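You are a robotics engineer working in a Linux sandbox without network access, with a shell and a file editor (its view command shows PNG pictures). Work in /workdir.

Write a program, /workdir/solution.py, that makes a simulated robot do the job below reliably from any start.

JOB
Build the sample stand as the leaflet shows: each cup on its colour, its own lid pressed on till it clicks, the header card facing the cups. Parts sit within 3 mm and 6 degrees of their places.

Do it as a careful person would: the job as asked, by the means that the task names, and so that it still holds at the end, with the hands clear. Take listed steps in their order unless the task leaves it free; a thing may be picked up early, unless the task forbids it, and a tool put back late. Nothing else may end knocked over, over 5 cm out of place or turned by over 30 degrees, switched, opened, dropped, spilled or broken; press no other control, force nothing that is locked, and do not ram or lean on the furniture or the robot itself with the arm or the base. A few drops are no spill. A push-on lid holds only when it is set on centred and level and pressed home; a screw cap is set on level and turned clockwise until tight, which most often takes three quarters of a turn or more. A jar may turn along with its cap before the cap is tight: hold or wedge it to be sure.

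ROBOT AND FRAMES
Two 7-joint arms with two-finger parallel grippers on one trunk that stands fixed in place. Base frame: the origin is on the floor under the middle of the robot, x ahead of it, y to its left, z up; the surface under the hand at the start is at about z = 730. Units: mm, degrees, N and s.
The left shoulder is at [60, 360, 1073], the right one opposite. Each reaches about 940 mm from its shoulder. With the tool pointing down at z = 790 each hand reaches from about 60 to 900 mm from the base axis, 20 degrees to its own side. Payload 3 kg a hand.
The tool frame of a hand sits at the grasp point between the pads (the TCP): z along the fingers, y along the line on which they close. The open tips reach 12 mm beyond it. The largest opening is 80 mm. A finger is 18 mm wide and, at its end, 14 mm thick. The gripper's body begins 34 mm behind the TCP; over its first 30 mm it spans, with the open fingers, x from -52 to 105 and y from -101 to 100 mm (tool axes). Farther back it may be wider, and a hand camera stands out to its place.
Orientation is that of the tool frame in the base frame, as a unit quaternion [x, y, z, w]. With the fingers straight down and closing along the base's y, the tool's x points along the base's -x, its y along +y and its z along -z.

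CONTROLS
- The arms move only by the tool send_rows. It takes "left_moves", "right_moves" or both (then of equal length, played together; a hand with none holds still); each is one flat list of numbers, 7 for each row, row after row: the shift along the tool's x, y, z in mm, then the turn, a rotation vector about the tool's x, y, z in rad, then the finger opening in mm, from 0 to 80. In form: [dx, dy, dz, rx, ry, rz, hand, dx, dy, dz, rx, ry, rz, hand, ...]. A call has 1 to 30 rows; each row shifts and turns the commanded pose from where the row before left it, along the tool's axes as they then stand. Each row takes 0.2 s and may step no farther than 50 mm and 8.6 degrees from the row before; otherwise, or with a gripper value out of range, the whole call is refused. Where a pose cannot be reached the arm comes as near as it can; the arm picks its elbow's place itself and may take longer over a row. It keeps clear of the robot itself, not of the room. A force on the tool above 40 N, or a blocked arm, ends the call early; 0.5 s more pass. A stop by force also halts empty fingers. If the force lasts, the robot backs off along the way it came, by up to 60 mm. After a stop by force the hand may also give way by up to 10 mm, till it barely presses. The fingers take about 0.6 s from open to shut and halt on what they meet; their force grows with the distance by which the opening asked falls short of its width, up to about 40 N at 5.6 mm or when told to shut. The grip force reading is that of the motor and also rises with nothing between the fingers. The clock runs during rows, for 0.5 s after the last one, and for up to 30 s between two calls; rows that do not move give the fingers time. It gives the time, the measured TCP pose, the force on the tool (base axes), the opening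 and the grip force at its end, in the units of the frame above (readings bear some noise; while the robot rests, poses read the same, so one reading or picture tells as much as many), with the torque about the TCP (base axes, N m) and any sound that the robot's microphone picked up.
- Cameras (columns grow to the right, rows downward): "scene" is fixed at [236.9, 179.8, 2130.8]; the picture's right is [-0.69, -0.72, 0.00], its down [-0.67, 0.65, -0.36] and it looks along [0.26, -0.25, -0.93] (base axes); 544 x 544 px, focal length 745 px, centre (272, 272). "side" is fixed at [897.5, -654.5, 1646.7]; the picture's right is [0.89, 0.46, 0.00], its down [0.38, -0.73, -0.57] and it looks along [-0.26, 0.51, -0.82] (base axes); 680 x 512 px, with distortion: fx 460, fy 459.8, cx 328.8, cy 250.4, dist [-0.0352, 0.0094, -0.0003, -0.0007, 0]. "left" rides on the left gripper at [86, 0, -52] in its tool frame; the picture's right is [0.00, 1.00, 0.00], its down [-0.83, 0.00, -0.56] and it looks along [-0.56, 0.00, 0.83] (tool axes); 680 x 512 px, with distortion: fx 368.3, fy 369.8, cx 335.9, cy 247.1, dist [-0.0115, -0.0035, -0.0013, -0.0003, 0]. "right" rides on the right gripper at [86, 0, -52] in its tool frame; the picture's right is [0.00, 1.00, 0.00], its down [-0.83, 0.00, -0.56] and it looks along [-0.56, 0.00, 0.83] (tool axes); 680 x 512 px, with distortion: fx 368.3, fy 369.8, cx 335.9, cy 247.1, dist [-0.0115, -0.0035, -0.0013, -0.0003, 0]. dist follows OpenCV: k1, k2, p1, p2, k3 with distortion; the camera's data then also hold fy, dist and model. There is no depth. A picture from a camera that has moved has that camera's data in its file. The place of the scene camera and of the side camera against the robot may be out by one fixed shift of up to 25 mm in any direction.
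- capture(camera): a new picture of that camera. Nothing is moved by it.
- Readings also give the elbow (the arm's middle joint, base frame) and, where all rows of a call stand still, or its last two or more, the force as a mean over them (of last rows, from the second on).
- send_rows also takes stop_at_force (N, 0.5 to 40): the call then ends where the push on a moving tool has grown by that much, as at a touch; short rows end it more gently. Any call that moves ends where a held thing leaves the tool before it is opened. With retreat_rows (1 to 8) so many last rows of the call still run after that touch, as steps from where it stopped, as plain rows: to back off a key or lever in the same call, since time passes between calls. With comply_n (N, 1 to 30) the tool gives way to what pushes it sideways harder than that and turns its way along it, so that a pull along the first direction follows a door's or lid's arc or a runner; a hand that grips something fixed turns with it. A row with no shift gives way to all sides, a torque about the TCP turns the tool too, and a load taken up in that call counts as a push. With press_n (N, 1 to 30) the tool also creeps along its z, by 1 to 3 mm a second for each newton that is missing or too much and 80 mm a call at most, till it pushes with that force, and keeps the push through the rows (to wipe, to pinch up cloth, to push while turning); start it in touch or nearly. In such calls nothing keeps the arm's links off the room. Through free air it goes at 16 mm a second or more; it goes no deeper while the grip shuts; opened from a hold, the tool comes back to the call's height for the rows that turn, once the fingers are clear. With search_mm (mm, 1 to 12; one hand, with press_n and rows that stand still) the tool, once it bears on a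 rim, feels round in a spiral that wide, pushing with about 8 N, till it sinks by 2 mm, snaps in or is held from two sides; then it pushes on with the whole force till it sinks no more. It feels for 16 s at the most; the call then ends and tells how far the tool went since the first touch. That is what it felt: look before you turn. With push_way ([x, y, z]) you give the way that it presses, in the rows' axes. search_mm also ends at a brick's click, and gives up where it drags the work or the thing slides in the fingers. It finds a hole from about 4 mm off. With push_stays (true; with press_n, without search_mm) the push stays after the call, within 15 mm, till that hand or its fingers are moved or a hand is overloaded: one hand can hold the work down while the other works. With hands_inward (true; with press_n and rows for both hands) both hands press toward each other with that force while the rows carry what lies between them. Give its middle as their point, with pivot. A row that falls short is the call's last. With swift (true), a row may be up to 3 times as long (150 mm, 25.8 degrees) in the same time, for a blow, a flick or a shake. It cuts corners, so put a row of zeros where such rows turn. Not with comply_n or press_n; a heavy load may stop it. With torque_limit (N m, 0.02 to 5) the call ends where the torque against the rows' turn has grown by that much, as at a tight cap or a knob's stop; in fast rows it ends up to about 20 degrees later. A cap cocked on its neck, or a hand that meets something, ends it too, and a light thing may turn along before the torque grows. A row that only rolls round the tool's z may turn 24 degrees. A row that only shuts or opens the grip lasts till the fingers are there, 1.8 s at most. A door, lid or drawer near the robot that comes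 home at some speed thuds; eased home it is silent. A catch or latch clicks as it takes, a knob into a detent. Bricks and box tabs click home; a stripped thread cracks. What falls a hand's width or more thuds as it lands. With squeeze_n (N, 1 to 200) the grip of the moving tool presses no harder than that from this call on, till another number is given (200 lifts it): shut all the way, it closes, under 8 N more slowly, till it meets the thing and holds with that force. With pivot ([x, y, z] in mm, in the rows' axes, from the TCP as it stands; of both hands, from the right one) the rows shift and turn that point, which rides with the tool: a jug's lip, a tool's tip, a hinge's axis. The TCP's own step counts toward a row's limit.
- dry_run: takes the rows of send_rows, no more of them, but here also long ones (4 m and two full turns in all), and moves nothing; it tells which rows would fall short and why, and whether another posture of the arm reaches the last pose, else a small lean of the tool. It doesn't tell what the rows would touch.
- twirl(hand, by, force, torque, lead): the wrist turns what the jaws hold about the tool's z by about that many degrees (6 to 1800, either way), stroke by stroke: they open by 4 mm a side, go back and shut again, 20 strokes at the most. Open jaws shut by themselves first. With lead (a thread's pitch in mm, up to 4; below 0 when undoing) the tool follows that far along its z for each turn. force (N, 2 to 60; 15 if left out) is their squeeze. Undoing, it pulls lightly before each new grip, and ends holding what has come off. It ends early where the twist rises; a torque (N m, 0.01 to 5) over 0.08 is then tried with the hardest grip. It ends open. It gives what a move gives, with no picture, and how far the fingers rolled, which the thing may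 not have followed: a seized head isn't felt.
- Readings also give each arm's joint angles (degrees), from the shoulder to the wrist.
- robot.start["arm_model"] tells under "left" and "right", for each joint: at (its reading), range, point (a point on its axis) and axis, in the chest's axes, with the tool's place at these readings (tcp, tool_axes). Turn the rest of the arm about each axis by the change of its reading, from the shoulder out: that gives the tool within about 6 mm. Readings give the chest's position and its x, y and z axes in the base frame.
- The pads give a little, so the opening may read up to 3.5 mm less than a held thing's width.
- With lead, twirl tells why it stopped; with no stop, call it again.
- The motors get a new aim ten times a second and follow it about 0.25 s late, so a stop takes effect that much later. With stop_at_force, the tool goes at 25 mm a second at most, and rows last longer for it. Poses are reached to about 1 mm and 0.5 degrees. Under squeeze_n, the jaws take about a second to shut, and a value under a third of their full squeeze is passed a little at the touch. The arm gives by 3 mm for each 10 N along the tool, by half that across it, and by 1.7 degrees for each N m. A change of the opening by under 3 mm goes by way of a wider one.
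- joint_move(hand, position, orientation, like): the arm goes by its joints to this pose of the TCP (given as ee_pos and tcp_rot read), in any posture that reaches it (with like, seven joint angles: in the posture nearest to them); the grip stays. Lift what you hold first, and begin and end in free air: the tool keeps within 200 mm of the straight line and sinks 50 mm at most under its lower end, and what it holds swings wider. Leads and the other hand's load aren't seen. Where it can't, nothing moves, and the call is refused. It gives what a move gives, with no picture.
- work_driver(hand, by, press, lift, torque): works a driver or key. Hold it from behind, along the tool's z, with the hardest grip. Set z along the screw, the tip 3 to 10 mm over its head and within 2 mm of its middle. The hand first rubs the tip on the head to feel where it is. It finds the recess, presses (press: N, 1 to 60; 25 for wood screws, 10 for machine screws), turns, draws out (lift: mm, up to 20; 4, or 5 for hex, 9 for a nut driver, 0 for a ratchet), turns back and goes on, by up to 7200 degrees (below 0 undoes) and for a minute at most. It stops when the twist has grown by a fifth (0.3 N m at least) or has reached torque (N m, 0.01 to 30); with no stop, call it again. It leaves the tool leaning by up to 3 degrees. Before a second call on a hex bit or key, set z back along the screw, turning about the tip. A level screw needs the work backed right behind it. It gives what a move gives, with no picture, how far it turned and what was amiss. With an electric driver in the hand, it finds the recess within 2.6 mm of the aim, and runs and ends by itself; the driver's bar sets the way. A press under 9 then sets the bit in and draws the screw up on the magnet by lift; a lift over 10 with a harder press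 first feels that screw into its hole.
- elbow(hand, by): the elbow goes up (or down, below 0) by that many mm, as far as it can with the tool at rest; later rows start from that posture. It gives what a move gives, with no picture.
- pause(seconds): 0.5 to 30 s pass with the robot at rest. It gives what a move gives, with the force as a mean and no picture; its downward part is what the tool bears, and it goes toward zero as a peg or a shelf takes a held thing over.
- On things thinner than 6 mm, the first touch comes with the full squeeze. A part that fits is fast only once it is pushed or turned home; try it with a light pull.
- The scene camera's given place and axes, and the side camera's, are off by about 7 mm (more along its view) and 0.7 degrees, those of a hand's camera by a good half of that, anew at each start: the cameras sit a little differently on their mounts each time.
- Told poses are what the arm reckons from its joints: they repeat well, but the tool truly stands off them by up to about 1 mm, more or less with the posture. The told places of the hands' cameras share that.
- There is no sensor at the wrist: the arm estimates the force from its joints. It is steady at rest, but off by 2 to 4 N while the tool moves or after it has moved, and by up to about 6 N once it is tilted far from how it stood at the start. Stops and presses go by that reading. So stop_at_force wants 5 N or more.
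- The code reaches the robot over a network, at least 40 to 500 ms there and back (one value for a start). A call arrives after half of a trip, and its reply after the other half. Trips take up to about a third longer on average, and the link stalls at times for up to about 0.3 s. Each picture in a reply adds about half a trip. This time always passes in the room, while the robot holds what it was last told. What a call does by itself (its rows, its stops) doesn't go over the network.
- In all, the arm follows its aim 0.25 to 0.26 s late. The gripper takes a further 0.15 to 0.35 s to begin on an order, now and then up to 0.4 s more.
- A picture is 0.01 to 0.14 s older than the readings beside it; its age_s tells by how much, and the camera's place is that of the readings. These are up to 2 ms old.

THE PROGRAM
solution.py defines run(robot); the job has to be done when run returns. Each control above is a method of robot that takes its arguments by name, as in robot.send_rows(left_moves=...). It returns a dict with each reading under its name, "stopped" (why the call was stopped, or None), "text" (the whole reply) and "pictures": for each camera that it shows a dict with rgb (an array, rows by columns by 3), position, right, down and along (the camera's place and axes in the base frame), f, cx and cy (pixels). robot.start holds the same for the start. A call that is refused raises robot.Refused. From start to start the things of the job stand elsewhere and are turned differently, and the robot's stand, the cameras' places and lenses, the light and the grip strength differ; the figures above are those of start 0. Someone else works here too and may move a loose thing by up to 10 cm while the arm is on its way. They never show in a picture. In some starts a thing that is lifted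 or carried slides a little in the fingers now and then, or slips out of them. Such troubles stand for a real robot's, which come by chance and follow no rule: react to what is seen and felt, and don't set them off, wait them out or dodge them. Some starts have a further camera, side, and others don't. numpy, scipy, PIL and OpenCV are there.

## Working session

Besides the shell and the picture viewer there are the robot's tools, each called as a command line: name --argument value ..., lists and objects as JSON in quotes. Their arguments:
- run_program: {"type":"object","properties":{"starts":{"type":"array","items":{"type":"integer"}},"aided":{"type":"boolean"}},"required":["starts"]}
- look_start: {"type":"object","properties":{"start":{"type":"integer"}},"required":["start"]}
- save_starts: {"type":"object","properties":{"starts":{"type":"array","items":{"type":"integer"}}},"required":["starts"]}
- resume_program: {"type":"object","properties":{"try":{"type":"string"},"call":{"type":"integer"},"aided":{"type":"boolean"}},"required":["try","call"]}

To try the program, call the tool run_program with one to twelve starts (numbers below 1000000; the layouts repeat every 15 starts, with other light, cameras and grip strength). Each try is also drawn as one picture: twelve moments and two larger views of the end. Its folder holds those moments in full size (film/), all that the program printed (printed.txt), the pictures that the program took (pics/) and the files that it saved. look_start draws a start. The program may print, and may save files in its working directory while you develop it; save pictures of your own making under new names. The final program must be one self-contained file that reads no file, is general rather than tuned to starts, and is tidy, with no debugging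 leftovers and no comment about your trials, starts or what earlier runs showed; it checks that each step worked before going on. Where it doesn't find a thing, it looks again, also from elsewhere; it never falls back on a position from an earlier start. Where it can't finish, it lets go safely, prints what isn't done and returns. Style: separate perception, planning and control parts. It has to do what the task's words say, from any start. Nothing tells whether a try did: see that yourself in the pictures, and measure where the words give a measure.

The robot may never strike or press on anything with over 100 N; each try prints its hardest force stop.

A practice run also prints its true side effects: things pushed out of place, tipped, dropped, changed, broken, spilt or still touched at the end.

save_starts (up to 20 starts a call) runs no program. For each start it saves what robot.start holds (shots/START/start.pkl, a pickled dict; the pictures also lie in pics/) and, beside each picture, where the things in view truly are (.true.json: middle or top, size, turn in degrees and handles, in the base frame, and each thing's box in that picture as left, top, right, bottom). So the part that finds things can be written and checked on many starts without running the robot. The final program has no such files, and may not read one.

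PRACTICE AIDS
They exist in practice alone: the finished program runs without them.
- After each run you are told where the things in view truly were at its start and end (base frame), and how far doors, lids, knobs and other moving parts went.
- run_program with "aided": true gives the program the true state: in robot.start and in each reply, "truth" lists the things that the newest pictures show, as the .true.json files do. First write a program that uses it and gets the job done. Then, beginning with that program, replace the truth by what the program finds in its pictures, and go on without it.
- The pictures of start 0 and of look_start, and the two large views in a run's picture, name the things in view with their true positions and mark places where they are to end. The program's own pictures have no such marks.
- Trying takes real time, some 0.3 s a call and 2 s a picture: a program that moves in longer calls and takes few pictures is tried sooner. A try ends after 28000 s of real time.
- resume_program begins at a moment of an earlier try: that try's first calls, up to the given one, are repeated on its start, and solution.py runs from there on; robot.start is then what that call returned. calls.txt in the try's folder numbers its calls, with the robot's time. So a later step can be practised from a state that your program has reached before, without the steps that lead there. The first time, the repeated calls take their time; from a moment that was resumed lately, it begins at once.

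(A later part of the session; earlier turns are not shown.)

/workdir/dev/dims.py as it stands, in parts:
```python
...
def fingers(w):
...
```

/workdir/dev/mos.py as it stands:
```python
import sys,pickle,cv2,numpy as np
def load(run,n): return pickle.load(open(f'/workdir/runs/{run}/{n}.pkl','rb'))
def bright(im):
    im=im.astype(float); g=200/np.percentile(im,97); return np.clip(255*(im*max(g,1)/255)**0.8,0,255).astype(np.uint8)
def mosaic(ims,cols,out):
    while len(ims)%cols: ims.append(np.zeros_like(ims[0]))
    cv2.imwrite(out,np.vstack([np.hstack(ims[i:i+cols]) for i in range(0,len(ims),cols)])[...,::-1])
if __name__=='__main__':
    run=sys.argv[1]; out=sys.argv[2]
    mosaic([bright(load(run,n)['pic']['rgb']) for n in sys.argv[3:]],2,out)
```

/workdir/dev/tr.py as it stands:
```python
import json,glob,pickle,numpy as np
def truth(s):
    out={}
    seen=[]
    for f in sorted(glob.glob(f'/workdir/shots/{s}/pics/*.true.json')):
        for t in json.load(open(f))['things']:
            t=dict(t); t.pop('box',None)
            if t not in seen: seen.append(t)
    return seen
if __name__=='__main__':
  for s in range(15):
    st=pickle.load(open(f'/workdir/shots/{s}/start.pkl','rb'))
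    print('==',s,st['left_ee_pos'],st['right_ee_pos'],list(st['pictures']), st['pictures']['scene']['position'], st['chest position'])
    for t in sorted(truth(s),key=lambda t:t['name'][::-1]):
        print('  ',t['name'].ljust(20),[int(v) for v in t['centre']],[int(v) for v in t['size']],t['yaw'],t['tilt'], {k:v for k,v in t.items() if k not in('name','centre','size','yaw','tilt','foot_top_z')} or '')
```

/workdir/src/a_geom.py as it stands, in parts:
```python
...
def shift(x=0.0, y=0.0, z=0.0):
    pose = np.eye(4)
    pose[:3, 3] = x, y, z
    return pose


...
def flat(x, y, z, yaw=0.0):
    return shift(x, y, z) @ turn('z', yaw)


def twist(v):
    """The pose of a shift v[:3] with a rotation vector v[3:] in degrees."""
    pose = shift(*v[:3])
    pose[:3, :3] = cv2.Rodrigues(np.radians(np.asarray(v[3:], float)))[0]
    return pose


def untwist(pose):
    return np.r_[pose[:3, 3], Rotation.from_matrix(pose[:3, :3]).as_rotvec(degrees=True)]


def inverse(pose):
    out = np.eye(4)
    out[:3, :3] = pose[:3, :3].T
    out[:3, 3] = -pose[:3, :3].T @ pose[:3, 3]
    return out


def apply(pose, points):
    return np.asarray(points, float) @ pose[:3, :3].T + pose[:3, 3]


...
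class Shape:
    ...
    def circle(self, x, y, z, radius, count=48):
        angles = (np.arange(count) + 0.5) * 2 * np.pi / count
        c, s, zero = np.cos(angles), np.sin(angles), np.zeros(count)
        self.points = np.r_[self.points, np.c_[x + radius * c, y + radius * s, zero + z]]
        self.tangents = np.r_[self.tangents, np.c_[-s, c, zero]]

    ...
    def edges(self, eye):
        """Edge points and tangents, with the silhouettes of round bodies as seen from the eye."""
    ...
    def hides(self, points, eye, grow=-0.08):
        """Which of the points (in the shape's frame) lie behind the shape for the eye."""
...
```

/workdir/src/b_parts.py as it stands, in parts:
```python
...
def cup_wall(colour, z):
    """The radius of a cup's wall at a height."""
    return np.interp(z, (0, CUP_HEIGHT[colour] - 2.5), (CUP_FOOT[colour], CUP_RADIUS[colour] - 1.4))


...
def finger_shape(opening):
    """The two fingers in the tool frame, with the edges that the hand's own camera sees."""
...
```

View /workdir/dev/a.png

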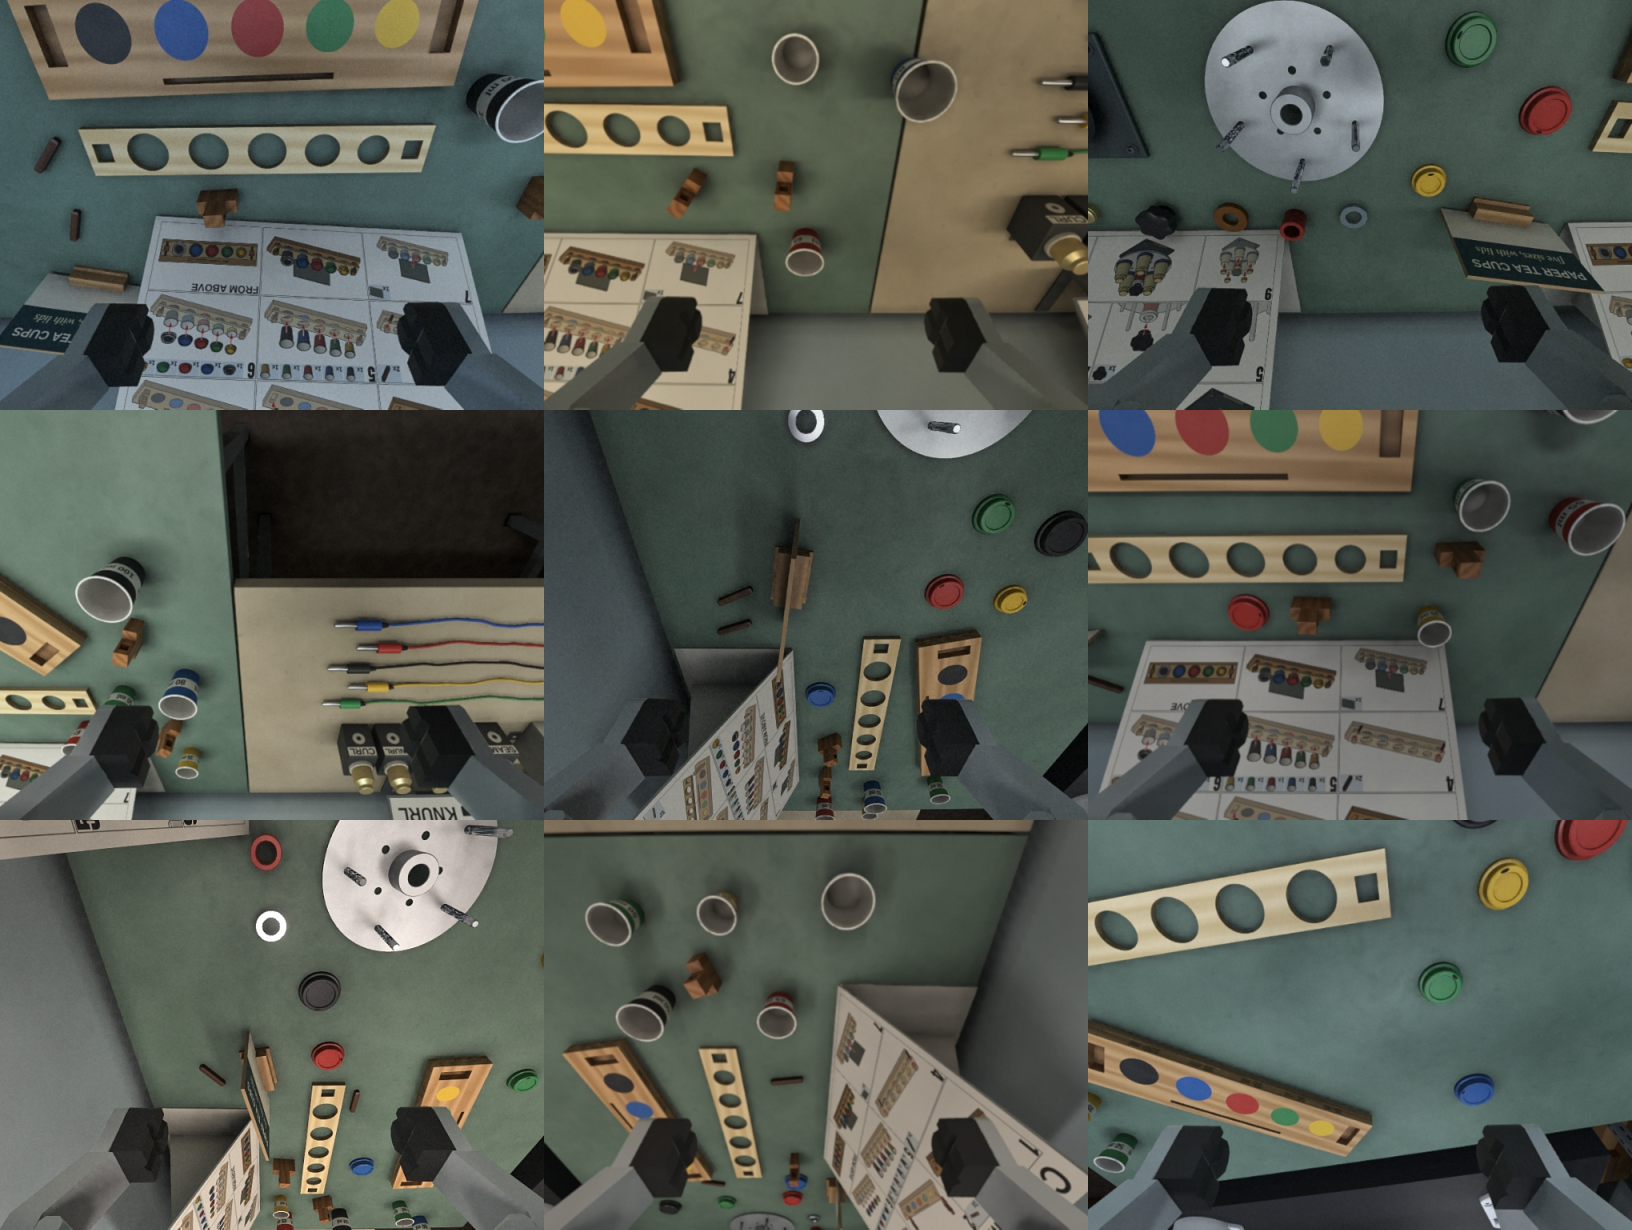

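```bash
cd /workdir/src; cat > c_vision.py <<'E'

# ======================================================================================
# Perception: pictures, and fitting shapes to their edges
# ======================================================================================

FIXED = 1e-3


class Camera:
    """What is known of one hand's camera."""

    def __init__(self):
        self.mounts = []
        self.correction = np.eye(4)
        self.table_tint = None

    @property
    def told_mount(self):
        return twist(np.median(self.mounts, axis=0))


class Picture:
    """One picture of a hand camera."""

    def __init__(self, data, camera, tool, opening):
        self.camera, self.opening = camera, opening
        self.told = shift(*data['position'])
        self.told[:3, :3] = Rotation.from_matrix(np.array([data['right'], data['down'], data['along']]).T).as_matrix()
        camera.mounts.append(untwist(inverse(tool) @ self.told))
        self.tool = self.told @ inverse(camera.told_mount)
        self.nudge = np.eye(4)
        self.focal = np.array([data['f'], data.get('fy', data['f'])])
        self.centre = np.array([data['cx'], data['cy']]) - 0.4
        self.distortion = np.array(data.get('dist', np.zeros(5)), float)
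        self.rgb = np.asarray(data['rgb'])
        self.smooth = cv2.GaussianBlur(self.rgb.astype(np.float32), (0, 0), 0.8)
        self.size = np.array(self.rgb.shape[1::-1])
        self.grain = np.median(np.linalg.norm(self.smooth[::4, 1:] - self.smooth[::4, :-1], axis=2))
        self.fingers = finger_shape(opening)

    @property
    def pose(self):
        return self.told @ self.nudge @ self.camera.correction

    @property
    def eye(self):
        return self.pose[:3, 3]

    @property
    def hand(self):
        """The pose of the tool that carries the camera."""
        return self.told @ self.nudge @ inverse(self.told) @ self.tool

    def project(self, points):
        """Pixels of points in the base frame, and whether they lie in the picture."""
        local = apply(inverse(self.pose), points)
        depth = np.maximum(local[..., 2], 1.0)
        x, y = (np.clip(local[..., i] / depth, -1.5, 1.5) for i in (0, 1))
        k1, k2, p1, p2, k3 = self.distortion
        r2 = x * x + y * y
        radial = 1 + r2 * (k1 + r2 * (k2 + r2 * k3))
        bent = np.stack([x * radial + 2 * p1 * x * y + p2 * (r2 + 2 * x * x),
                         y * radial + p1 * (r2 + 2 * y * y) + 2 * p2 * x * y], -1)
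        pixels = bent * self.focal + self.centre
        return pixels, (local[..., 2] > 20) & np.all((pixels > 4) & (pixels < self.size - 5), axis=-1)

    def on_level(self, pixels, z):
        """Where the rays through these pixels meet a level plane."""
        matrix = np.array([[self.focal[0], 0, self.centre[0]], [0, self.focal[1], self.centre[1]], [0, 0, 1]])
        plain = cv2.undistortPoints(np.array(pixels, float).reshape(-1, 1, 2), matrix, self.distortion)[:, 0]
        rays = np.c_[plain, np.ones(len(plain))] @ self.pose[:3, :3].T
        return self.eye + rays * (z - self.eye[2]) / np.minimum(rays[:, 2:], -1e-3)

    def covered(self, points, others, grow=0.6):
        """Which points lie behind the fingers or behind other (shape, pose) pairs."""
        hidden = np.zeros(len(points), bool)
        for shape, pose in [(self.fingers, self.hand), *others]:
            into = inverse(pose)
            free = np.flatnonzero(~hidden)
            hidden[free] = shape.hides(apply(into, points[free]), apply(into, self.eye), grow)
        return hidden


def sample(image, pixels):
    pixels = np.asarray(pixels, np.float32)
    flat_pixels = pixels.reshape(-1, 2)
    padded = np.resize(flat_pixels, (-(-len(flat_pixels) // 1024), 1024, 2))
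    values = cv2.remap(image, padded, None, cv2.INTER_LINEAR, borderMode=cv2.BORDER_REPLICATE)
    return values.reshape(-1, *image.shape[2:])[:len(flat_pixels)].reshape(pixels.shape[:-1] + image.shape[2:])


class Outline:
    """The edge points of a shape that a picture should show."""

    def __init__(self, picture, shape, pose, others=(), own_fingers=False):
        self.picture = picture
        eye = apply(inverse(pose), picture.eye)
        points, tangents = shape.edges(eye)
        keep = np.flatnonzero(picture.project(apply(pose, points))[1])
        self.total = len(keep)
        if not own_fingers:
            keep = keep[~shape.hides(points[keep], eye)]
            keep = keep[~picture.covered(apply(pose, points[keep]), others)]
        self.points, self.tangents = points[keep], tangents[keep]

    def __len__(self):
        return len(self.points)

    def place(self, pose):
        """The points in the base frame, their pixels, and the edges' normals in the picture."""
        points = apply(pose, self.points)
        pixels = self.picture.project(points)[0]
        along = self.picture.project(points + 0.2 * self.tangents @ pose[:3, :3].T)[0] - pixels
        along /= np.linalg.norm(along, axis=1, keepdims=True) + 1e-9
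        return points, pixels, np.c_[-along[:, 1], along[:, 0]]

    def match(self, pose, reach):
        """Looks across each edge, so many pixels to either side, for the edge in the picture."""
        picture = self.picture
        points, pixels, normals = self.place(pose)
        steps = np.arange(-reach - 1, reach + 1.01, 0.5)
        across = pixels[:, None] + steps[:, None] * normals[:, None]
        along = np.c_[normals[:, 1], -normals[:, 0]][:, None]
        profile = np.mean([sample(picture.smooth, across + k * along) for k in (-1.6, 0, 1.6)], axis=0)
        slope = np.linalg.norm(profile[:, 2:] - profile[:, :-2], axis=2)
        steps = steps[1:-1]
        peaks = np.zeros_like(slope)
        peaks[:, 1:-1] = slope[:, 1:-1] * ((slope[:, 1:-1] >= slope[:, 2:]) & (slope[:, 1:-1] > slope[:, :-2]))
        floor = 1.3 * picture.grain + 0.012 * profile.mean((1, 2))
        contrast = np.maximum(peaks / floor[:, None] - 1, 0)
        best = np.argmax(np.sqrt(np.minimum(contrast, 8)) * np.exp(-(steps / reach) ** 2), axis=1)
        rows, best = np.arange(len(best)), best.clip(1, len(steps) - 2)
        before, peak, after = (slope[rows, best + k] for k in (-1, 0, 1))
        error = steps[best] + np.clip(0.25 * (before - after) / np.minimum(before - 2 * peak + after, -1e-6), -0.3, 0.3)
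        certainty = np.clip(contrast[rows, best] / 2, 0, 1)

        local = apply(inverse(picture.pose), points)
        scaled = normals * picture.focal / local[:, 2:]
        pull = np.c_[scaled, -(scaled * local[:, :2]).sum(1) / local[:, 2]] @ picture.pose[:3, :3].T
        weight = certainty / (1 + (error / (0.25 * reach)) ** 2) ** 2
        return Matches(points, pull, error, weight, (certainty > 0.15) & (np.abs(error) < 1.0))


@dataclass
class Matches:
    """Edge points with their offsets in pixels, and the pixels per mm by which a shift moves them."""
    points: np.ndarray
    pull: np.ndarray
    error: np.ndarray
    weight: np.ndarray
    hit: np.ndarray

    def jacobian(self, frame):
        """How the offsets answer to a small twist of the points in this frame."""
        pull = self.pull @ frame[:3, :3]
        return np.c_[pull, np.radians(np.cross(apply(inverse(frame), self.points), pull))]


@dataclass
class Fit:
    pose: np.ndarray
    agreement: float
    points: int

    def good(self, agreement=0.55, points=25):
        return self.agreement >= agreement and self.points >= points


def edge_score(outline, pose, moves):
    """How well the outline lies on the picture's edges after each of these shifts."""
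    picture = outline.picture
    points, pixels, normals = outline.place(pose)
    pick = slice(None, None, max(1, len(points) // 160))
    points, pixels, normals = points[pick], pixels[pick], normals[pick]
    rates = np.stack([picture.project(points + axis)[0] - pixels for axis in np.eye(3)])
    moved = pixels + np.tensordot(moves, rates, 1)
    ahead, behind = sample(picture.smooth, moved + 1.2 * normals), sample(picture.smooth, moved - 1.2 * normals)
    floor = 4 * picture.grain + 0.06 * (ahead + behind).mean(-1)
    step = np.linalg.norm(ahead - behind, axis=-1) / floor
    return (step ** 2 / (1 + step ** 2)).mean(1) * len(outline)


def grid(reach, step, axes=np.eye(3)[:2]):
    ticks = np.arange(-reach, reach + step / 2, step)
    return np.array(list(itertools.product(ticks, repeat=len(axes)))) @ axes


def snap(shape, poses, pictures, moves, others=()):
    """Of these poses, each with each of the shifts, the one that fits the pictures best."""
    best, best_score = poses[0], -1.0
    for pose in poses:
        outlines = [o for o in (Outline(p, shape, pose, others) for p in pictures) if len(o) > 8]
        if outlines:
            scores = sum(edge_score(o, pose, moves) for o in outlines) / (sum(map(len, outlines)) + 10)
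            if scores.max() > best_score:
                best, best_score = shift(*moves[scores.argmax()]) @ pose, scores.max()
    return best


def refine(shape, pose, pictures, spread, others=(), reaches=(5, 3.5, 2.5, 2, 2), frame=None):
    """Fits a pose to the pictures' edges. The spread (mm and degrees, in the frame, by default the
    shape's own) is how far each of its six freedoms is expected to be off."""
    frame = pose if frame is None else frame
    stiffness, change = 1 / np.square(spread), np.zeros(6)
    fitted, matches = pose, []
    for index, reach in enumerate(reaches):
        if index in (0, 2):
            outlines = [o for o in (Outline(p, shape, fitted, others) for p in pictures) if len(o) > 8]
        if not outlines:
            return Fit(pose, 0.0, 0)
        normal, drive = np.diag(stiffness), -stiffness * change
        matches = [outline.match(fitted, reach) for outline in outlines]
        for match in matches:
            jacobian = match.jacobian(frame @ twist(change))
            normal = normal + jacobian.T @ (jacobian * match.weight[:, None])
            drive = drive + jacobian.T @ (match.weight * match.error)
        change = change + np.linalg.solve(normal, drive)
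        fitted = frame @ twist(change) @ inverse(frame) @ pose
    hits = np.concatenate([match.hit for match in matches])
    return Fit(fitted, hits.mean(), len(hits))


def calibrate_on_fingers(camera, pictures):
    """Finds the camera's shift on its mount from where its pictures show the fingers."""
    camera.correction = np.eye(4)
    for reach, step in ((12, 0.8), (0.8, 0.2)):
        moves = grid(reach, step, np.eye(3))
        score = 0
        for picture in pictures:
            outline = Outline(picture, picture.fingers, picture.hand, own_fingers=True)
            score = score + edge_score(outline, picture.hand, -moves @ picture.pose[:3, :3].T)
        camera.correction = camera.correction @ shift(*moves[np.argmax(score)])


def adjust(pictures, things, reaches=(6, 4, 3, 2, 2)):
    """Fits the cameras' mounts, the things on the table and the table's height to all pictures at once.
    Returns the change of that height."""
    cameras = list({id(p.camera): p.camera for p in pictures}.values())
    spreads = ([[5, 5, 5, 0.6, 0.6, 0.6]] * len(cameras) + [[0.35, 0.35, 0.35, 0.04, 0.04, 0.04]] * len(pictures)
               + [[5, 5, FIXED, FIXED, FIXED, 5]] * len(things) + [[FIXED, FIXED, 5, FIXED, FIXED, FIXED]])
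    stiffness = 1 / np.square(np.ravel(spreads))
    slot = {id(item): 6 * i + np.arange(6) for i, item in enumerate([*cameras, *pictures, *things, None])}
    change = np.zeros(len(stiffness))
    for item in cameras:
        change[slot[id(item)]] = untwist(item.correction)
    for item in pictures:
        change[slot[id(item)]] = untwist(item.nudge)
    for index, reach in enumerate(reaches):
        if index in (0, 2):
            outlines = [(None, Outline(p, p.fingers, p.hand, own_fingers=True)) for p in pictures]
            outlines += [(t, Outline(p, t.shape, t.pose, blockers(p, t.shape, t.pose, things, t)))
                         for p in pictures for t in things if p.project(t.pose[:3, 3])[1] or t.radius > 100]
        normal, drive = np.diag(stiffness), -stiffness * change
        for thing, outline in outlines:
            picture = outline.picture
            if len(outline) < 12:
                continue
            match = outline.match(picture.hand if thing is None else thing.pose, reach)
            blocks = [(picture.camera, -match.jacobian(picture.pose))]
            if thing is not None:
                blocks += [(picture, -match.jacobian(picture.told)), (thing, match.jacobian(thing.pose)),
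                           (None, match.jacobian(np.eye(4)))]
            columns = np.concatenate([slot[id(item)] for item, _ in blocks])
            jacobian = np.hstack([block for _, block in blocks])
            weight = match.weight * min(1.0, 150 / len(outline)) * (0.3 if thing is None else 1.0)
            normal[np.ix_(columns, columns)] += jacobian.T @ (jacobian * weight[:, None])
            drive[columns] += jacobian.T @ (weight * match.error)
        step = np.linalg.solve(normal, drive)
        change += step
        for item in cameras:
            item.correction = item.correction @ twist(step[slot[id(item)]])
        for item in pictures:
            item.nudge = item.nudge @ twist(step[slot[id(item)]])
        for item in things:
            item.pose = shift(z=step[-4]) @ item.pose @ twist(step[slot[id(item)]])
    return change[-4]


def blockers(picture, shape, pose, things, itself=None):
    """The (shape, pose) pairs of those things that may stand between the camera and a shape."""
    corners = shape.corners()
    middle = apply(pose, corners.mean(0)) - picture.eye
    distance = np.linalg.norm(middle)
    spread = np.arctan2(np.linalg.norm(corners - corners.mean(0), axis=1).max(), distance)
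    found = []
    for thing in things:
        if thing is not itself and thing.pose is not None:
            other = thing.middle - picture.eye
            angle = np.arccos(np.clip(other @ middle / np.linalg.norm(other) / distance, -1, 1))
            if angle < spread + np.arcsin(min(1.0, thing.radius / np.linalg.norm(other))):
                found.append((thing.shape, thing.pose))
    return found

E
cat > ../dev/build.sh <<'E'
#!/bin/bash
# build.sh [extra dev file]: concatenates the modules
cd /workdir; cat src/[a-y]_*.py > dev/core.py
if [ -n "$1" ]; then cat dev/core.py "$@" > solution.py; else cp dev/core.py solution.py; fi
python3 -m py_compile solution.py
E
chmod +x ../dev/build.sh; cat src/[a-y]_*.py 2>/dev/null; cat [a-y]_*.py > ../dev/core.py
cd ../dev; cat > data.py <<'E'
from core import *
import pickle,glob,os
from tr import truth
from mos import load,bright,mosaic
np.set_printoptions(precision=2,suppress=True,linewidth=200)
STARTS=[0,1,2,3,4,6,7,10,11,14]
def survey(s):
    cams={h:Camera() for h in('left','right')}; pics=[]
    for h in('right','left'):
        for i in range(7):
            d=load(f'006_start{s}',f'{h}{i}'); L=d['last']
            tool=shift(*L[h+'_ee_pos']); tool[:3,:3]=Rotation.from_quat(L[h+'_tcp_rot']).as_matrix()
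            p=Picture(d['pic'],cams[h],tool,L[h+'_width']); p.name=f'{h}{i}'; pics.append(p)
    return cams,pics
def true_things(s):
    out=[]
    for t in truth(s%15):
        w=t['name'].split(); kind={'base':'base','shelf':'shelf','upright':'upright','peg':'peg','card':'card','cup':'cup','lid':'lid'}[w[-1]]
        out.append((kind,w[0] if kind in('cup','lid') else None,flat(*t['centre'][:2],730+(6.1 if kind=='card' else 0),t['yaw'])))
    return out
def overlay(p,items,scale=2):
    im=cv2.resize(bright(p.rgb),None,fx=scale,fy=scale,interpolation=cv2.INTER_CUBIC)
    for shape,pose,*oth in items:
        o=Outline(p,shape,pose,oth[0] if oth else ())
        if len(o)<1: continue
        m=o.match(pose,2)
        for u,h in zip(o.place(pose)[1],m.hit): cv2.circle(im,tuple(((u+.5)*scale*4-2).astype(int)),4,(0,255,255) if h else (255,0,0),-1,cv2.LINE_AA,2)
    return im
E
cat > colstat.py <<'E'
from data import *
import time
S={}
for s in STARTS:
    cams,pics=survey(s); t=time.time()
    for c in cams.values(): calibrate_on_fingers(c,[p for p in pics if p.camera is c][:3])
    print(s,[c.correction[:3,3] for c in cams.values()],'grain',round(pics[0].grain,1),round(pics[7].grain,1),round(time.time()-t,1),end=' ')
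    for p in pics:
        g=np.c_[grid(230,12)[:,0]+600,grid(230,12)[:,1]*1.8,np.full(len(grid(230,12)),730)]
        px,ok=p.project(g); ok&=~p.covered(g,[])
        L=np.log(cv2.GaussianBlur(p.smooth,(0,0),1)+4); F=np.dstack([L[...,0]-L[...,1],L[...,2]-L[...,1],np.log(np.exp(L).mean(2))])
        tb=np.median(sample(F,px[ok]),0)
        if p.name in('left1','right1'): print(tb,end=' ')
        def add(k,pose,pts):
            X=apply(pose,pts); px,ok=p.project(X); ok&=~p.covered(X,[],3)&(np.linalg.norm(X-p.eye,axis=1)<480)
            if ok.any(): S.setdefault(k,[]).append(np.median(sample(F,px[ok]),0)-tb)
        S.setdefault('table',[]).extend(sample(F,px[ok])[::20]-tb)
        for kind,c,T in true_things(s):
            e=apply(inverse(T),p.eye); d=e[:2]/np.linalg.norm(e[:2])
            if kind=='base':
                add('base',T,[[x,-38,22] for x in range(-150,150,30)])
                for c in COLOURS: add('dot'+c,T,[[DOT_X[c],-7,22]])
            if kind=='shelf': add('shelf',T,[[x,0,9] for x in(-103,-44,22,90)])
            if kind=='upright': add('uptop',T,[[0,0,55]]); add('upside',T,[[9*np.sign(e[0]),0,20]])
            if kind=='peg': add('peg',T,[[0,y,9] for y in(-10,0,10)])
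            if kind=='lid': add('lid'+c,T,[[0,0,13]])
            if kind=='cup':
                add('cupin',T,[[0,0,CUP_HEIGHT[c]]]); a=np.arange(12)*.52; add('rim',T,np.c_[np.cos(a)*(CUP_RADIUS[c]-1),np.sin(a)*(CUP_RADIUS[c]-1),0*a+CUP_HEIGHT[c]-.5])
                if np.linalg.norm(e[:2])>.55*e[2]: add('cup'+c,T,[[*(d*cup_wall(c,8)),8]])
            if kind=='card' and e[1]<-100: add('teal',T,[[x,-2.5,z] for x in(-70,70) for z in(65,108)]); add('pale',T,[[x,-2.5,35] for x in(-50,0,50)]); add('holder',T,[[0,-11,15]])
    print()
for k,v in S.items(): print(k.ljust(10),len(v),*[np.percentile(np.array(v)[:,i],[4,25,50,75,96]) for i in range(3)])
E
python3 colstat.py
```

```text
0 [array([-2.2, -0.6,  3.2]), array([-2.2, -2. ,  8.8])] grain 1.4 1.1 2.7 [-0.25 -0.    4.59] [-0.14 -0.08  4.49] 
1 [array([ 0.2, -3.4, -0.6]), array([ 5. , -0.4, -3.4])] grain 0.7 0.6 2.9 [-0.04 -0.25  4.52] [-0.1  -0.23  4.65] 
2 [array([-1.8,  2.2,  7. ]), array([-3.4,  0.8,  2.4])] grain 1.2 1.0 3.0 [-0.2  -0.1   4.44] [-0.13 -0.13  4.44] 
3 [array([-3.2,  0. ,  7.6]), array([1.2, 1.6, 6.2])] grain 0.7 1.0 3.2 [-0.13 -0.15  4.65] [-0.16 -0.13  4.7 ] 
4 [array([  3.4,   4. , -12.8]), array([3.4, 0.4, 2.4])] grain 1.4 0.6 2.8 [-0.17 -0.1   4.37] [-0.15 -0.11  4.41] 
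6 [array([-2.8,  0.8,  3.2]), array([-1.4, -1.8, -5. ])] grain 0.6 0.7 2.6 [-0.18 -0.08  4.39] [-0.17 -0.08  4.39] 
7 [array([ 1.2, -0.6, -0.8]), array([-4.4,  0.2, -0.4])] grain 1.2 1.5 2.7 [-0.1  -0.16  4.6 ] [-0.14 -0.14  4.45] 
10 [array([-0.2, -1.6,  4.8]), array([ 2.2, -0.6,  2. ])] grain 0.6 0.6 2.6 [-0.11 -0.17  4.45] [-0.11 -0.15  4.39] 
11 [array([-1.4,  0.2,  3.8]), array([ 0.8, -2.2, 10.4])] grain 0.9 0.8 2.6 [-0.2  -0.05  4.69] [-0.06 -0.14  4.65] 
14 [array([ 2. , -1. , -2.4]), array([ 0. , -2.8,  5.6])] grain 0.5 0.7 2.6 [-0.16 -0.13  4.59] [-0.12 -0.14  4.68] 
table      6278 [-0.03 -0.01 -0.    0.16  0.4 ] [-0.26 -0.03  0.    0.01  0.06] [-0.65 -0.1   0.    0.08  0.48]
base       76 [0.35 0.37 0.38 0.39 0.4 ] [-0.25 -0.23 -0.21 -0.2  -0.18] [0.28 0.32 0.36 0.39 0.43]
dotblue    64 [-0.28 -0.26 -0.23 -0.19 -0.15] [0.51 0.53 0.56 0.57 0.59] [-0.07 -0.    0.03  0.06  0.15]
dotblack   58 [0.14 0.15 0.16 0.16 0.17] [0.11 0.12 0.12 0.13 0.14] [-0.62 -0.56 -0.51 -0.42 -0.3 ]
lidyellow  44 [0.29 0.33 0.35 0.36 0.37] [-0.94 -0.88 -0.76 -0.62 -0.43] [0.26 0.36 0.41 0.43 0.51]
lidgreen   45 [-0.51 -0.47 -0.36 -0.27 -0.14] [-0.37 -0.34 -0.29 -0.21 -0.11] [-0.23 -0.14 -0.05  0.04  0.21]
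lidred     46 [0.75 0.96 1.1  1.17 1.21] [-0.01  0.01  0.03  0.05  0.09] [-0.16 -0.1  -0.04  0.    0.16]
dotyellow  56 [0.32 0.33 0.34 0.35 0.37] [-0.81 -0.79 -0.74 -0.67 -0.6 ] [0.27 0.36 0.4  0.44 0.5 ]
dotgreen   58 [-0.42 -0.39 -0.37 -0.33 -0.28] [-0.32 -0.3  -0.28 -0.25 -0.22] [-0.12 -0.08 -0.05 -0.02  0.06]
dotred     62 [0.87 0.96 1.01 1.06 1.09] [0.02 0.02 0.03 0.05 0.06] [-0.08 -0.04 -0.01  0.02  0.11]
cupin      207 [0.16 0.17 0.17 0.18 0.19] [0.03 0.04 0.05 0.06 0.07] [-0.64 -0.43 -0.33 -0.24 -0.1 ]
rim        234 [0.12 0.13 0.14 0.15 0.17] [0.05 0.06 0.06 0.07 0.08] [0.12 0.27 0.34 0.41 0.49]
cupred     27 [0.88 1.03 1.05 1.09 1.16] [-0.12 -0.08 -0.06 -0.05 -0.01] [-1.27 -1.23 -1.16 -1.07 -1.01]
cupblue    29 [-0.51 -0.43 -0.39 -0.35 -0.31] [0.46 0.49 0.52 0.53 0.55] [-1.33 -1.24 -1.18 -1.12 -1.03]
shelf      69 [0.22 0.24 0.25 0.25 0.27] [-0.14 -0.13 -0.12 -0.11 -0.1 ] [0.56 0.6  0.63 0.66 0.72]
peg        81 [0.12 0.31 0.35 0.39 0.42] [-0.06 -0.04 -0.02  0.01  0.03] [-0.63 -0.46 -0.39 -0.31 -0.2 ]
uptop      87 [0.45 0.48 0.51 0.53 0.55] [-0.34 -0.31 -0.27 -0.22 -0.17] [-0.16 -0.06 -0.01  0.07  0.14]
upside     87 [0.18 0.38 0.44 0.48 0.51] [-0.4  -0.35 -0.31 -0.22 -0.07] [-1.03 -0.89 -0.79 -0.7  -0.45]
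cupblack   39 [-0.02  0.03  0.06  0.08  0.13] [0.01 0.04 0.06 0.08 0.11] [-2.   -1.88 -1.79 -1.72 -1.66]
teal       24 [-0.26 -0.22 -0.2  -0.18 -0.08] [0.05 0.11 0.13 0.14 0.15] [-1.13 -1.03 -0.97 -0.88 -0.79]
pale       23 [0.16 0.16 0.17 0.18 0.19] [-0.02 -0.01 -0.01 -0.    0.01] [0.07 0.15 0.22 0.29 0.38]
holder     19 [0.38 0.4  0.41 0.42 0.43] [-0.26 -0.26 -0.25 -0.23 -0.21] [-0.11 -0.02  0.01  0.07  0.13]
lidblue    36 [-0.39 -0.35 -0.3  -0.12 -0.06] [0.43 0.48 0.59 0.61 0.63] [-0.16 -0.07 -0.01  0.1   0.25]
cupgreen   31 [-0.55 -0.5  -0.46 -0.43 -0.27] [-0.39 -0.35 -0.34 -0.3  -0.21] [-1.4  -1.31 -1.23 -1.16 -1.05]
cupyellow  32 [0.26 0.29 0.31 0.32 0.33] [-0.92 -0.84 -0.79 -0.71 -0.58] [-0.94 -0.78 -0.72 -0.67 -0.56]
```

```bash
cd /workdir; ls; ls src dev runs; cat src/a_geom.py
```

```text
dev
pics
runs
shots
solution.py
src
start0
dev:
X8.pkl
a.png
b.png
build.sh
c.png
colstat.py
core.py
d.png
data.py
dimfit.py
dims.py
lib0.py
m0.png
m1.png
mos.py
ov
rect.py
tr.py

runs:
002_start8
003_start8
004_start8
005_start8
006_start0
006_start1
006_start10
006_start11
006_start14
006_start2
006_start3
006_start4
006_start6
006_start7

src:
a_geom.py
b_parts.py
c_vision.py
"""Builds the cup sample stand: uprights, shelf, pegs, cups, lids and header card.

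Units are mm, degrees, N and s. A pose is a 4 x 4 matrix in the robot's base frame.
"""
import itertools
from dataclasses import dataclass, field

import cv2
import numpy as np
from scipy.spatial.transform import Rotation


# ======================================================================================
# Geometry
# ======================================================================================

def shift(x=0.0, y=0.0, z=0.0):
    pose = np.eye(4)
    pose[:3, 3] = x, y, z
    return pose


def turn(axis, degrees):
    a, b = {'x': (1, 2), 'y': (2, 0), 'z': (0, 1)}[axis]
    c, s = np.cos(np.radians(degrees)), np.sin(np.radians(degrees))
    pose = np.eye(4)
    pose[a, a], pose[a, b], pose[b, a], pose[b, b] = c, -s, s, c
    return pose


def flat(x, y, z, yaw=0.0):
    return shift(x, y, z) @ turn('z', yaw)


def twist(v):
    """The pose of a shift v[:3] with a rotation vector v[3:] in degrees."""
    pose = shift(*v[:3])
    pose[:3, :3] = cv2.Rodrigues(np.radians(np.asarray(v[3:], float)))[0]
    return pose


def untwist(pose):
    return np.r_[pose[:3, 3], Rotation.from_matrix(pose[:3, :3]).as_rotvec(degrees=True)]


def inverse(pose):
    out = np.eye(4)
    out[:3, :3] = pose[:3, :3].T
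    out[:3, 3] = -pose[:3, :3].T @ pose[:3, 3]
    return out


def apply(pose, points):
    return np.asarray(points, float) @ pose[:3, :3].T + pose[:3, 3]


def yaw_of(pose):
    return np.degrees(np.arctan2(pose[1, 0] - pose[0, 1], pose[0, 0] + pose[1, 1]))


def tilt_of(pose):
    return np.degrees(np.arccos(np.clip(pose[2, 2], -1, 1)))


def wrap(degrees, period=360.0):
    return (degrees + period / 2) % period - period / 2


def gap(a, b):
    """Distance and angle between two poses."""
    v = untwist(inverse(a) @ b)
    return np.linalg.norm(v[:3]), np.linalg.norm(v[3:])


class Convex:
    """A convex solid: the points p with normals @ p <= offsets."""

    def __init__(self, normals, offsets, corners):
        self.normals, self.offsets = np.array(normals, float), np.array(offsets, float)
        self.corners = np.array(corners, float)

    @classmethod
    def box(cls, xs, ys, zs):
        lo, hi = np.array([sorted(xs), sorted(ys), sorted(zs)]).T
        return cls(np.r_[np.eye(3), -np.eye(3)], np.r_[hi, -lo], list(itertools.product(xs, ys, zs)))

    @classmethod
    def cone(cls, x, y, zs, radii, outer=False, sides=24):
        """A cut cone as a prism, drawn inside the circle or, with outer, round it."""
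        angles = np.arange(sides) * 2 * np.pi / sides
        ring = np.c_[np.cos(angles), np.sin(angles)]
        r0, r1 = np.array(radii) * (1.0 if outer else np.cos(np.pi / sides))
        slope = (r1 - r0) / (zs[1] - zs[0])
        scale = 1 / np.hypot(1, slope)
        normals = np.r_[np.c_[ring, np.full(sides, -slope)] * scale, [[0, 0, 1], [0, 0, -1]]]
        offsets = np.r_[(ring @ [x, y] + r0 - slope * zs[0]) * scale, zs[1], -zs[0]]
        corners = np.vstack([np.c_[ring * r + [x, y], np.full(sides, z)] for r, z in zip(radii, zs)])
        return cls(normals, offsets, corners)

    def crossing(self, points, rays, grow):
        """The stretch of t in which points + t * rays lies in the solid, grown by so much."""
        room = self.offsets + grow - points @ self.normals.T
        rate = rays @ self.normals.T
        t = room / np.where(np.abs(rate) < 1e-9, 1e-9, rate)
        leaving = rate > -1e-9
        return np.where(leaving, -np.inf, t).max(1), np.where(leaving, t, np.inf).min(1)

    def distance(self, points):
        """A lower bound of the distance from the solid, below zero inside it."""
        return (points @ self.normals.T - self.offsets).max(-1)


class Shape:
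    """A thing's solids with their hollows, and the edges that a picture shows of it."""

    def __init__(self, spacing=2.0):
        self.spacing = spacing
        self.solids, self.cones, self.tubes = [], [], []
        self.points, self.tangents = np.zeros((0, 3)), np.zeros((0, 3))

    def solid(self, body, *hollows):
        self.solids.append((body, hollows))

    def line(self, a, b):
        a, b = np.array(a, float), np.array(b, float)
        length = np.linalg.norm(b - a)
        count = max(2, int(length / self.spacing + 0.37))
        inset = min(1.2, length / 4) / length
        self.points = np.r_[self.points, a + np.linspace(inset, 1 - inset, count)[:, None] * (b - a)]
        self.tangents = np.r_[self.tangents, np.tile((b - a) / length, (count, 1))]

    def outline(self, xs, ys, zs):
        """The edges of a box, or of a rectangle where one of the spans is a single value."""
        for a, b in itertools.combinations(itertools.product(xs, ys, zs), 2):
            if np.count_nonzero(np.subtract(a, b)) == 1:
                self.line(a, b)

    def circle(self, x, y, z, radius, count=48):
        angles = (np.arange(count) + 0.5) * 2 * np.pi / count
        c, s, zero = np.cos(angles), np.sin(angles), np.zeros(count)
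        self.points = np.r_[self.points, np.c_[x + radius * c, y + radius * s, zero + z]]
        self.tangents = np.r_[self.tangents, np.c_[-s, c, zero]]

    def cone(self, zs, radii, *hollows):
        self.solid(Convex.cone(0, 0, zs, radii), *hollows)
        self.cones.append((zs, radii))

    def tube(self, z, radius, thickness):
        """A rolled rim."""
        core = Shape()
        core.circle(0, 0, z, radius, 56)
        self.tubes.append((core, thickness))

    def edges(self, eye):
        """Edge points and tangents, with the silhouettes of round bodies as seen from the eye."""
        points, tangents = [self.points], [self.tangents]
        for core, thickness in self.tubes:
            across = np.cross(core.tangents, eye - core.points)
            across *= thickness / np.linalg.norm(across, axis=1, keepdims=True)
            points += [core.points + across, core.points - across]
            tangents += [core.tangents] * 2
        for (z0, z1), (r0, r1) in self.cones:
            level = r0 + (r1 - r0) / (z1 - z0) * (eye[2] - z0)
            spread = np.arccos(np.clip(level / max(np.hypot(*eye[:2]), 1e-6), -1, 1))
            for angle in np.arctan2(eye[1], eye[0]) + np.array([spread, -spread]):
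                a, b = (np.array([r * np.cos(angle), r * np.sin(angle), z]) for r, z in ((r0, z0), (r1, z1)))
                steps = np.linspace(0.15, 0.85, max(2, int((z1 - z0) / self.spacing + 0.37)))
                points.append(a + steps[:, None] * (b - a))
                tangents.append(np.tile((b - a) / np.linalg.norm(b - a), (len(steps), 1)))
        return np.vstack(points), np.vstack(tangents)

    def hides(self, points, eye, grow=-0.08):
        """Which of the points (in the shape's frame) lie behind the shape for the eye."""
        rays = eye - points
        hidden = np.zeros(len(points), bool)
        for body, hollows in self.solids:
            enter, leave = body.crossing(points, rays, grow)
            enter, leave = np.maximum(enter, 0), np.minimum(leave, 1)
            hit = np.flatnonzero((enter < leave) & ~hidden)
            for hollow in hollows:
                first, last = hollow.crossing(points[hit], rays[hit], -grow)
                hit = hit[(first > enter[hit]) | (last < leave[hit])]
            hidden[hit] = True
        return hidden

    def distance(self, points):
        return np.min([body.distance(points) for body, _ in self.solids], axis=0)

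    def corners(self):
        return np.vstack([body.corners for body, _ in self.solids] + [core.points for core, _ in self.tubes])
```

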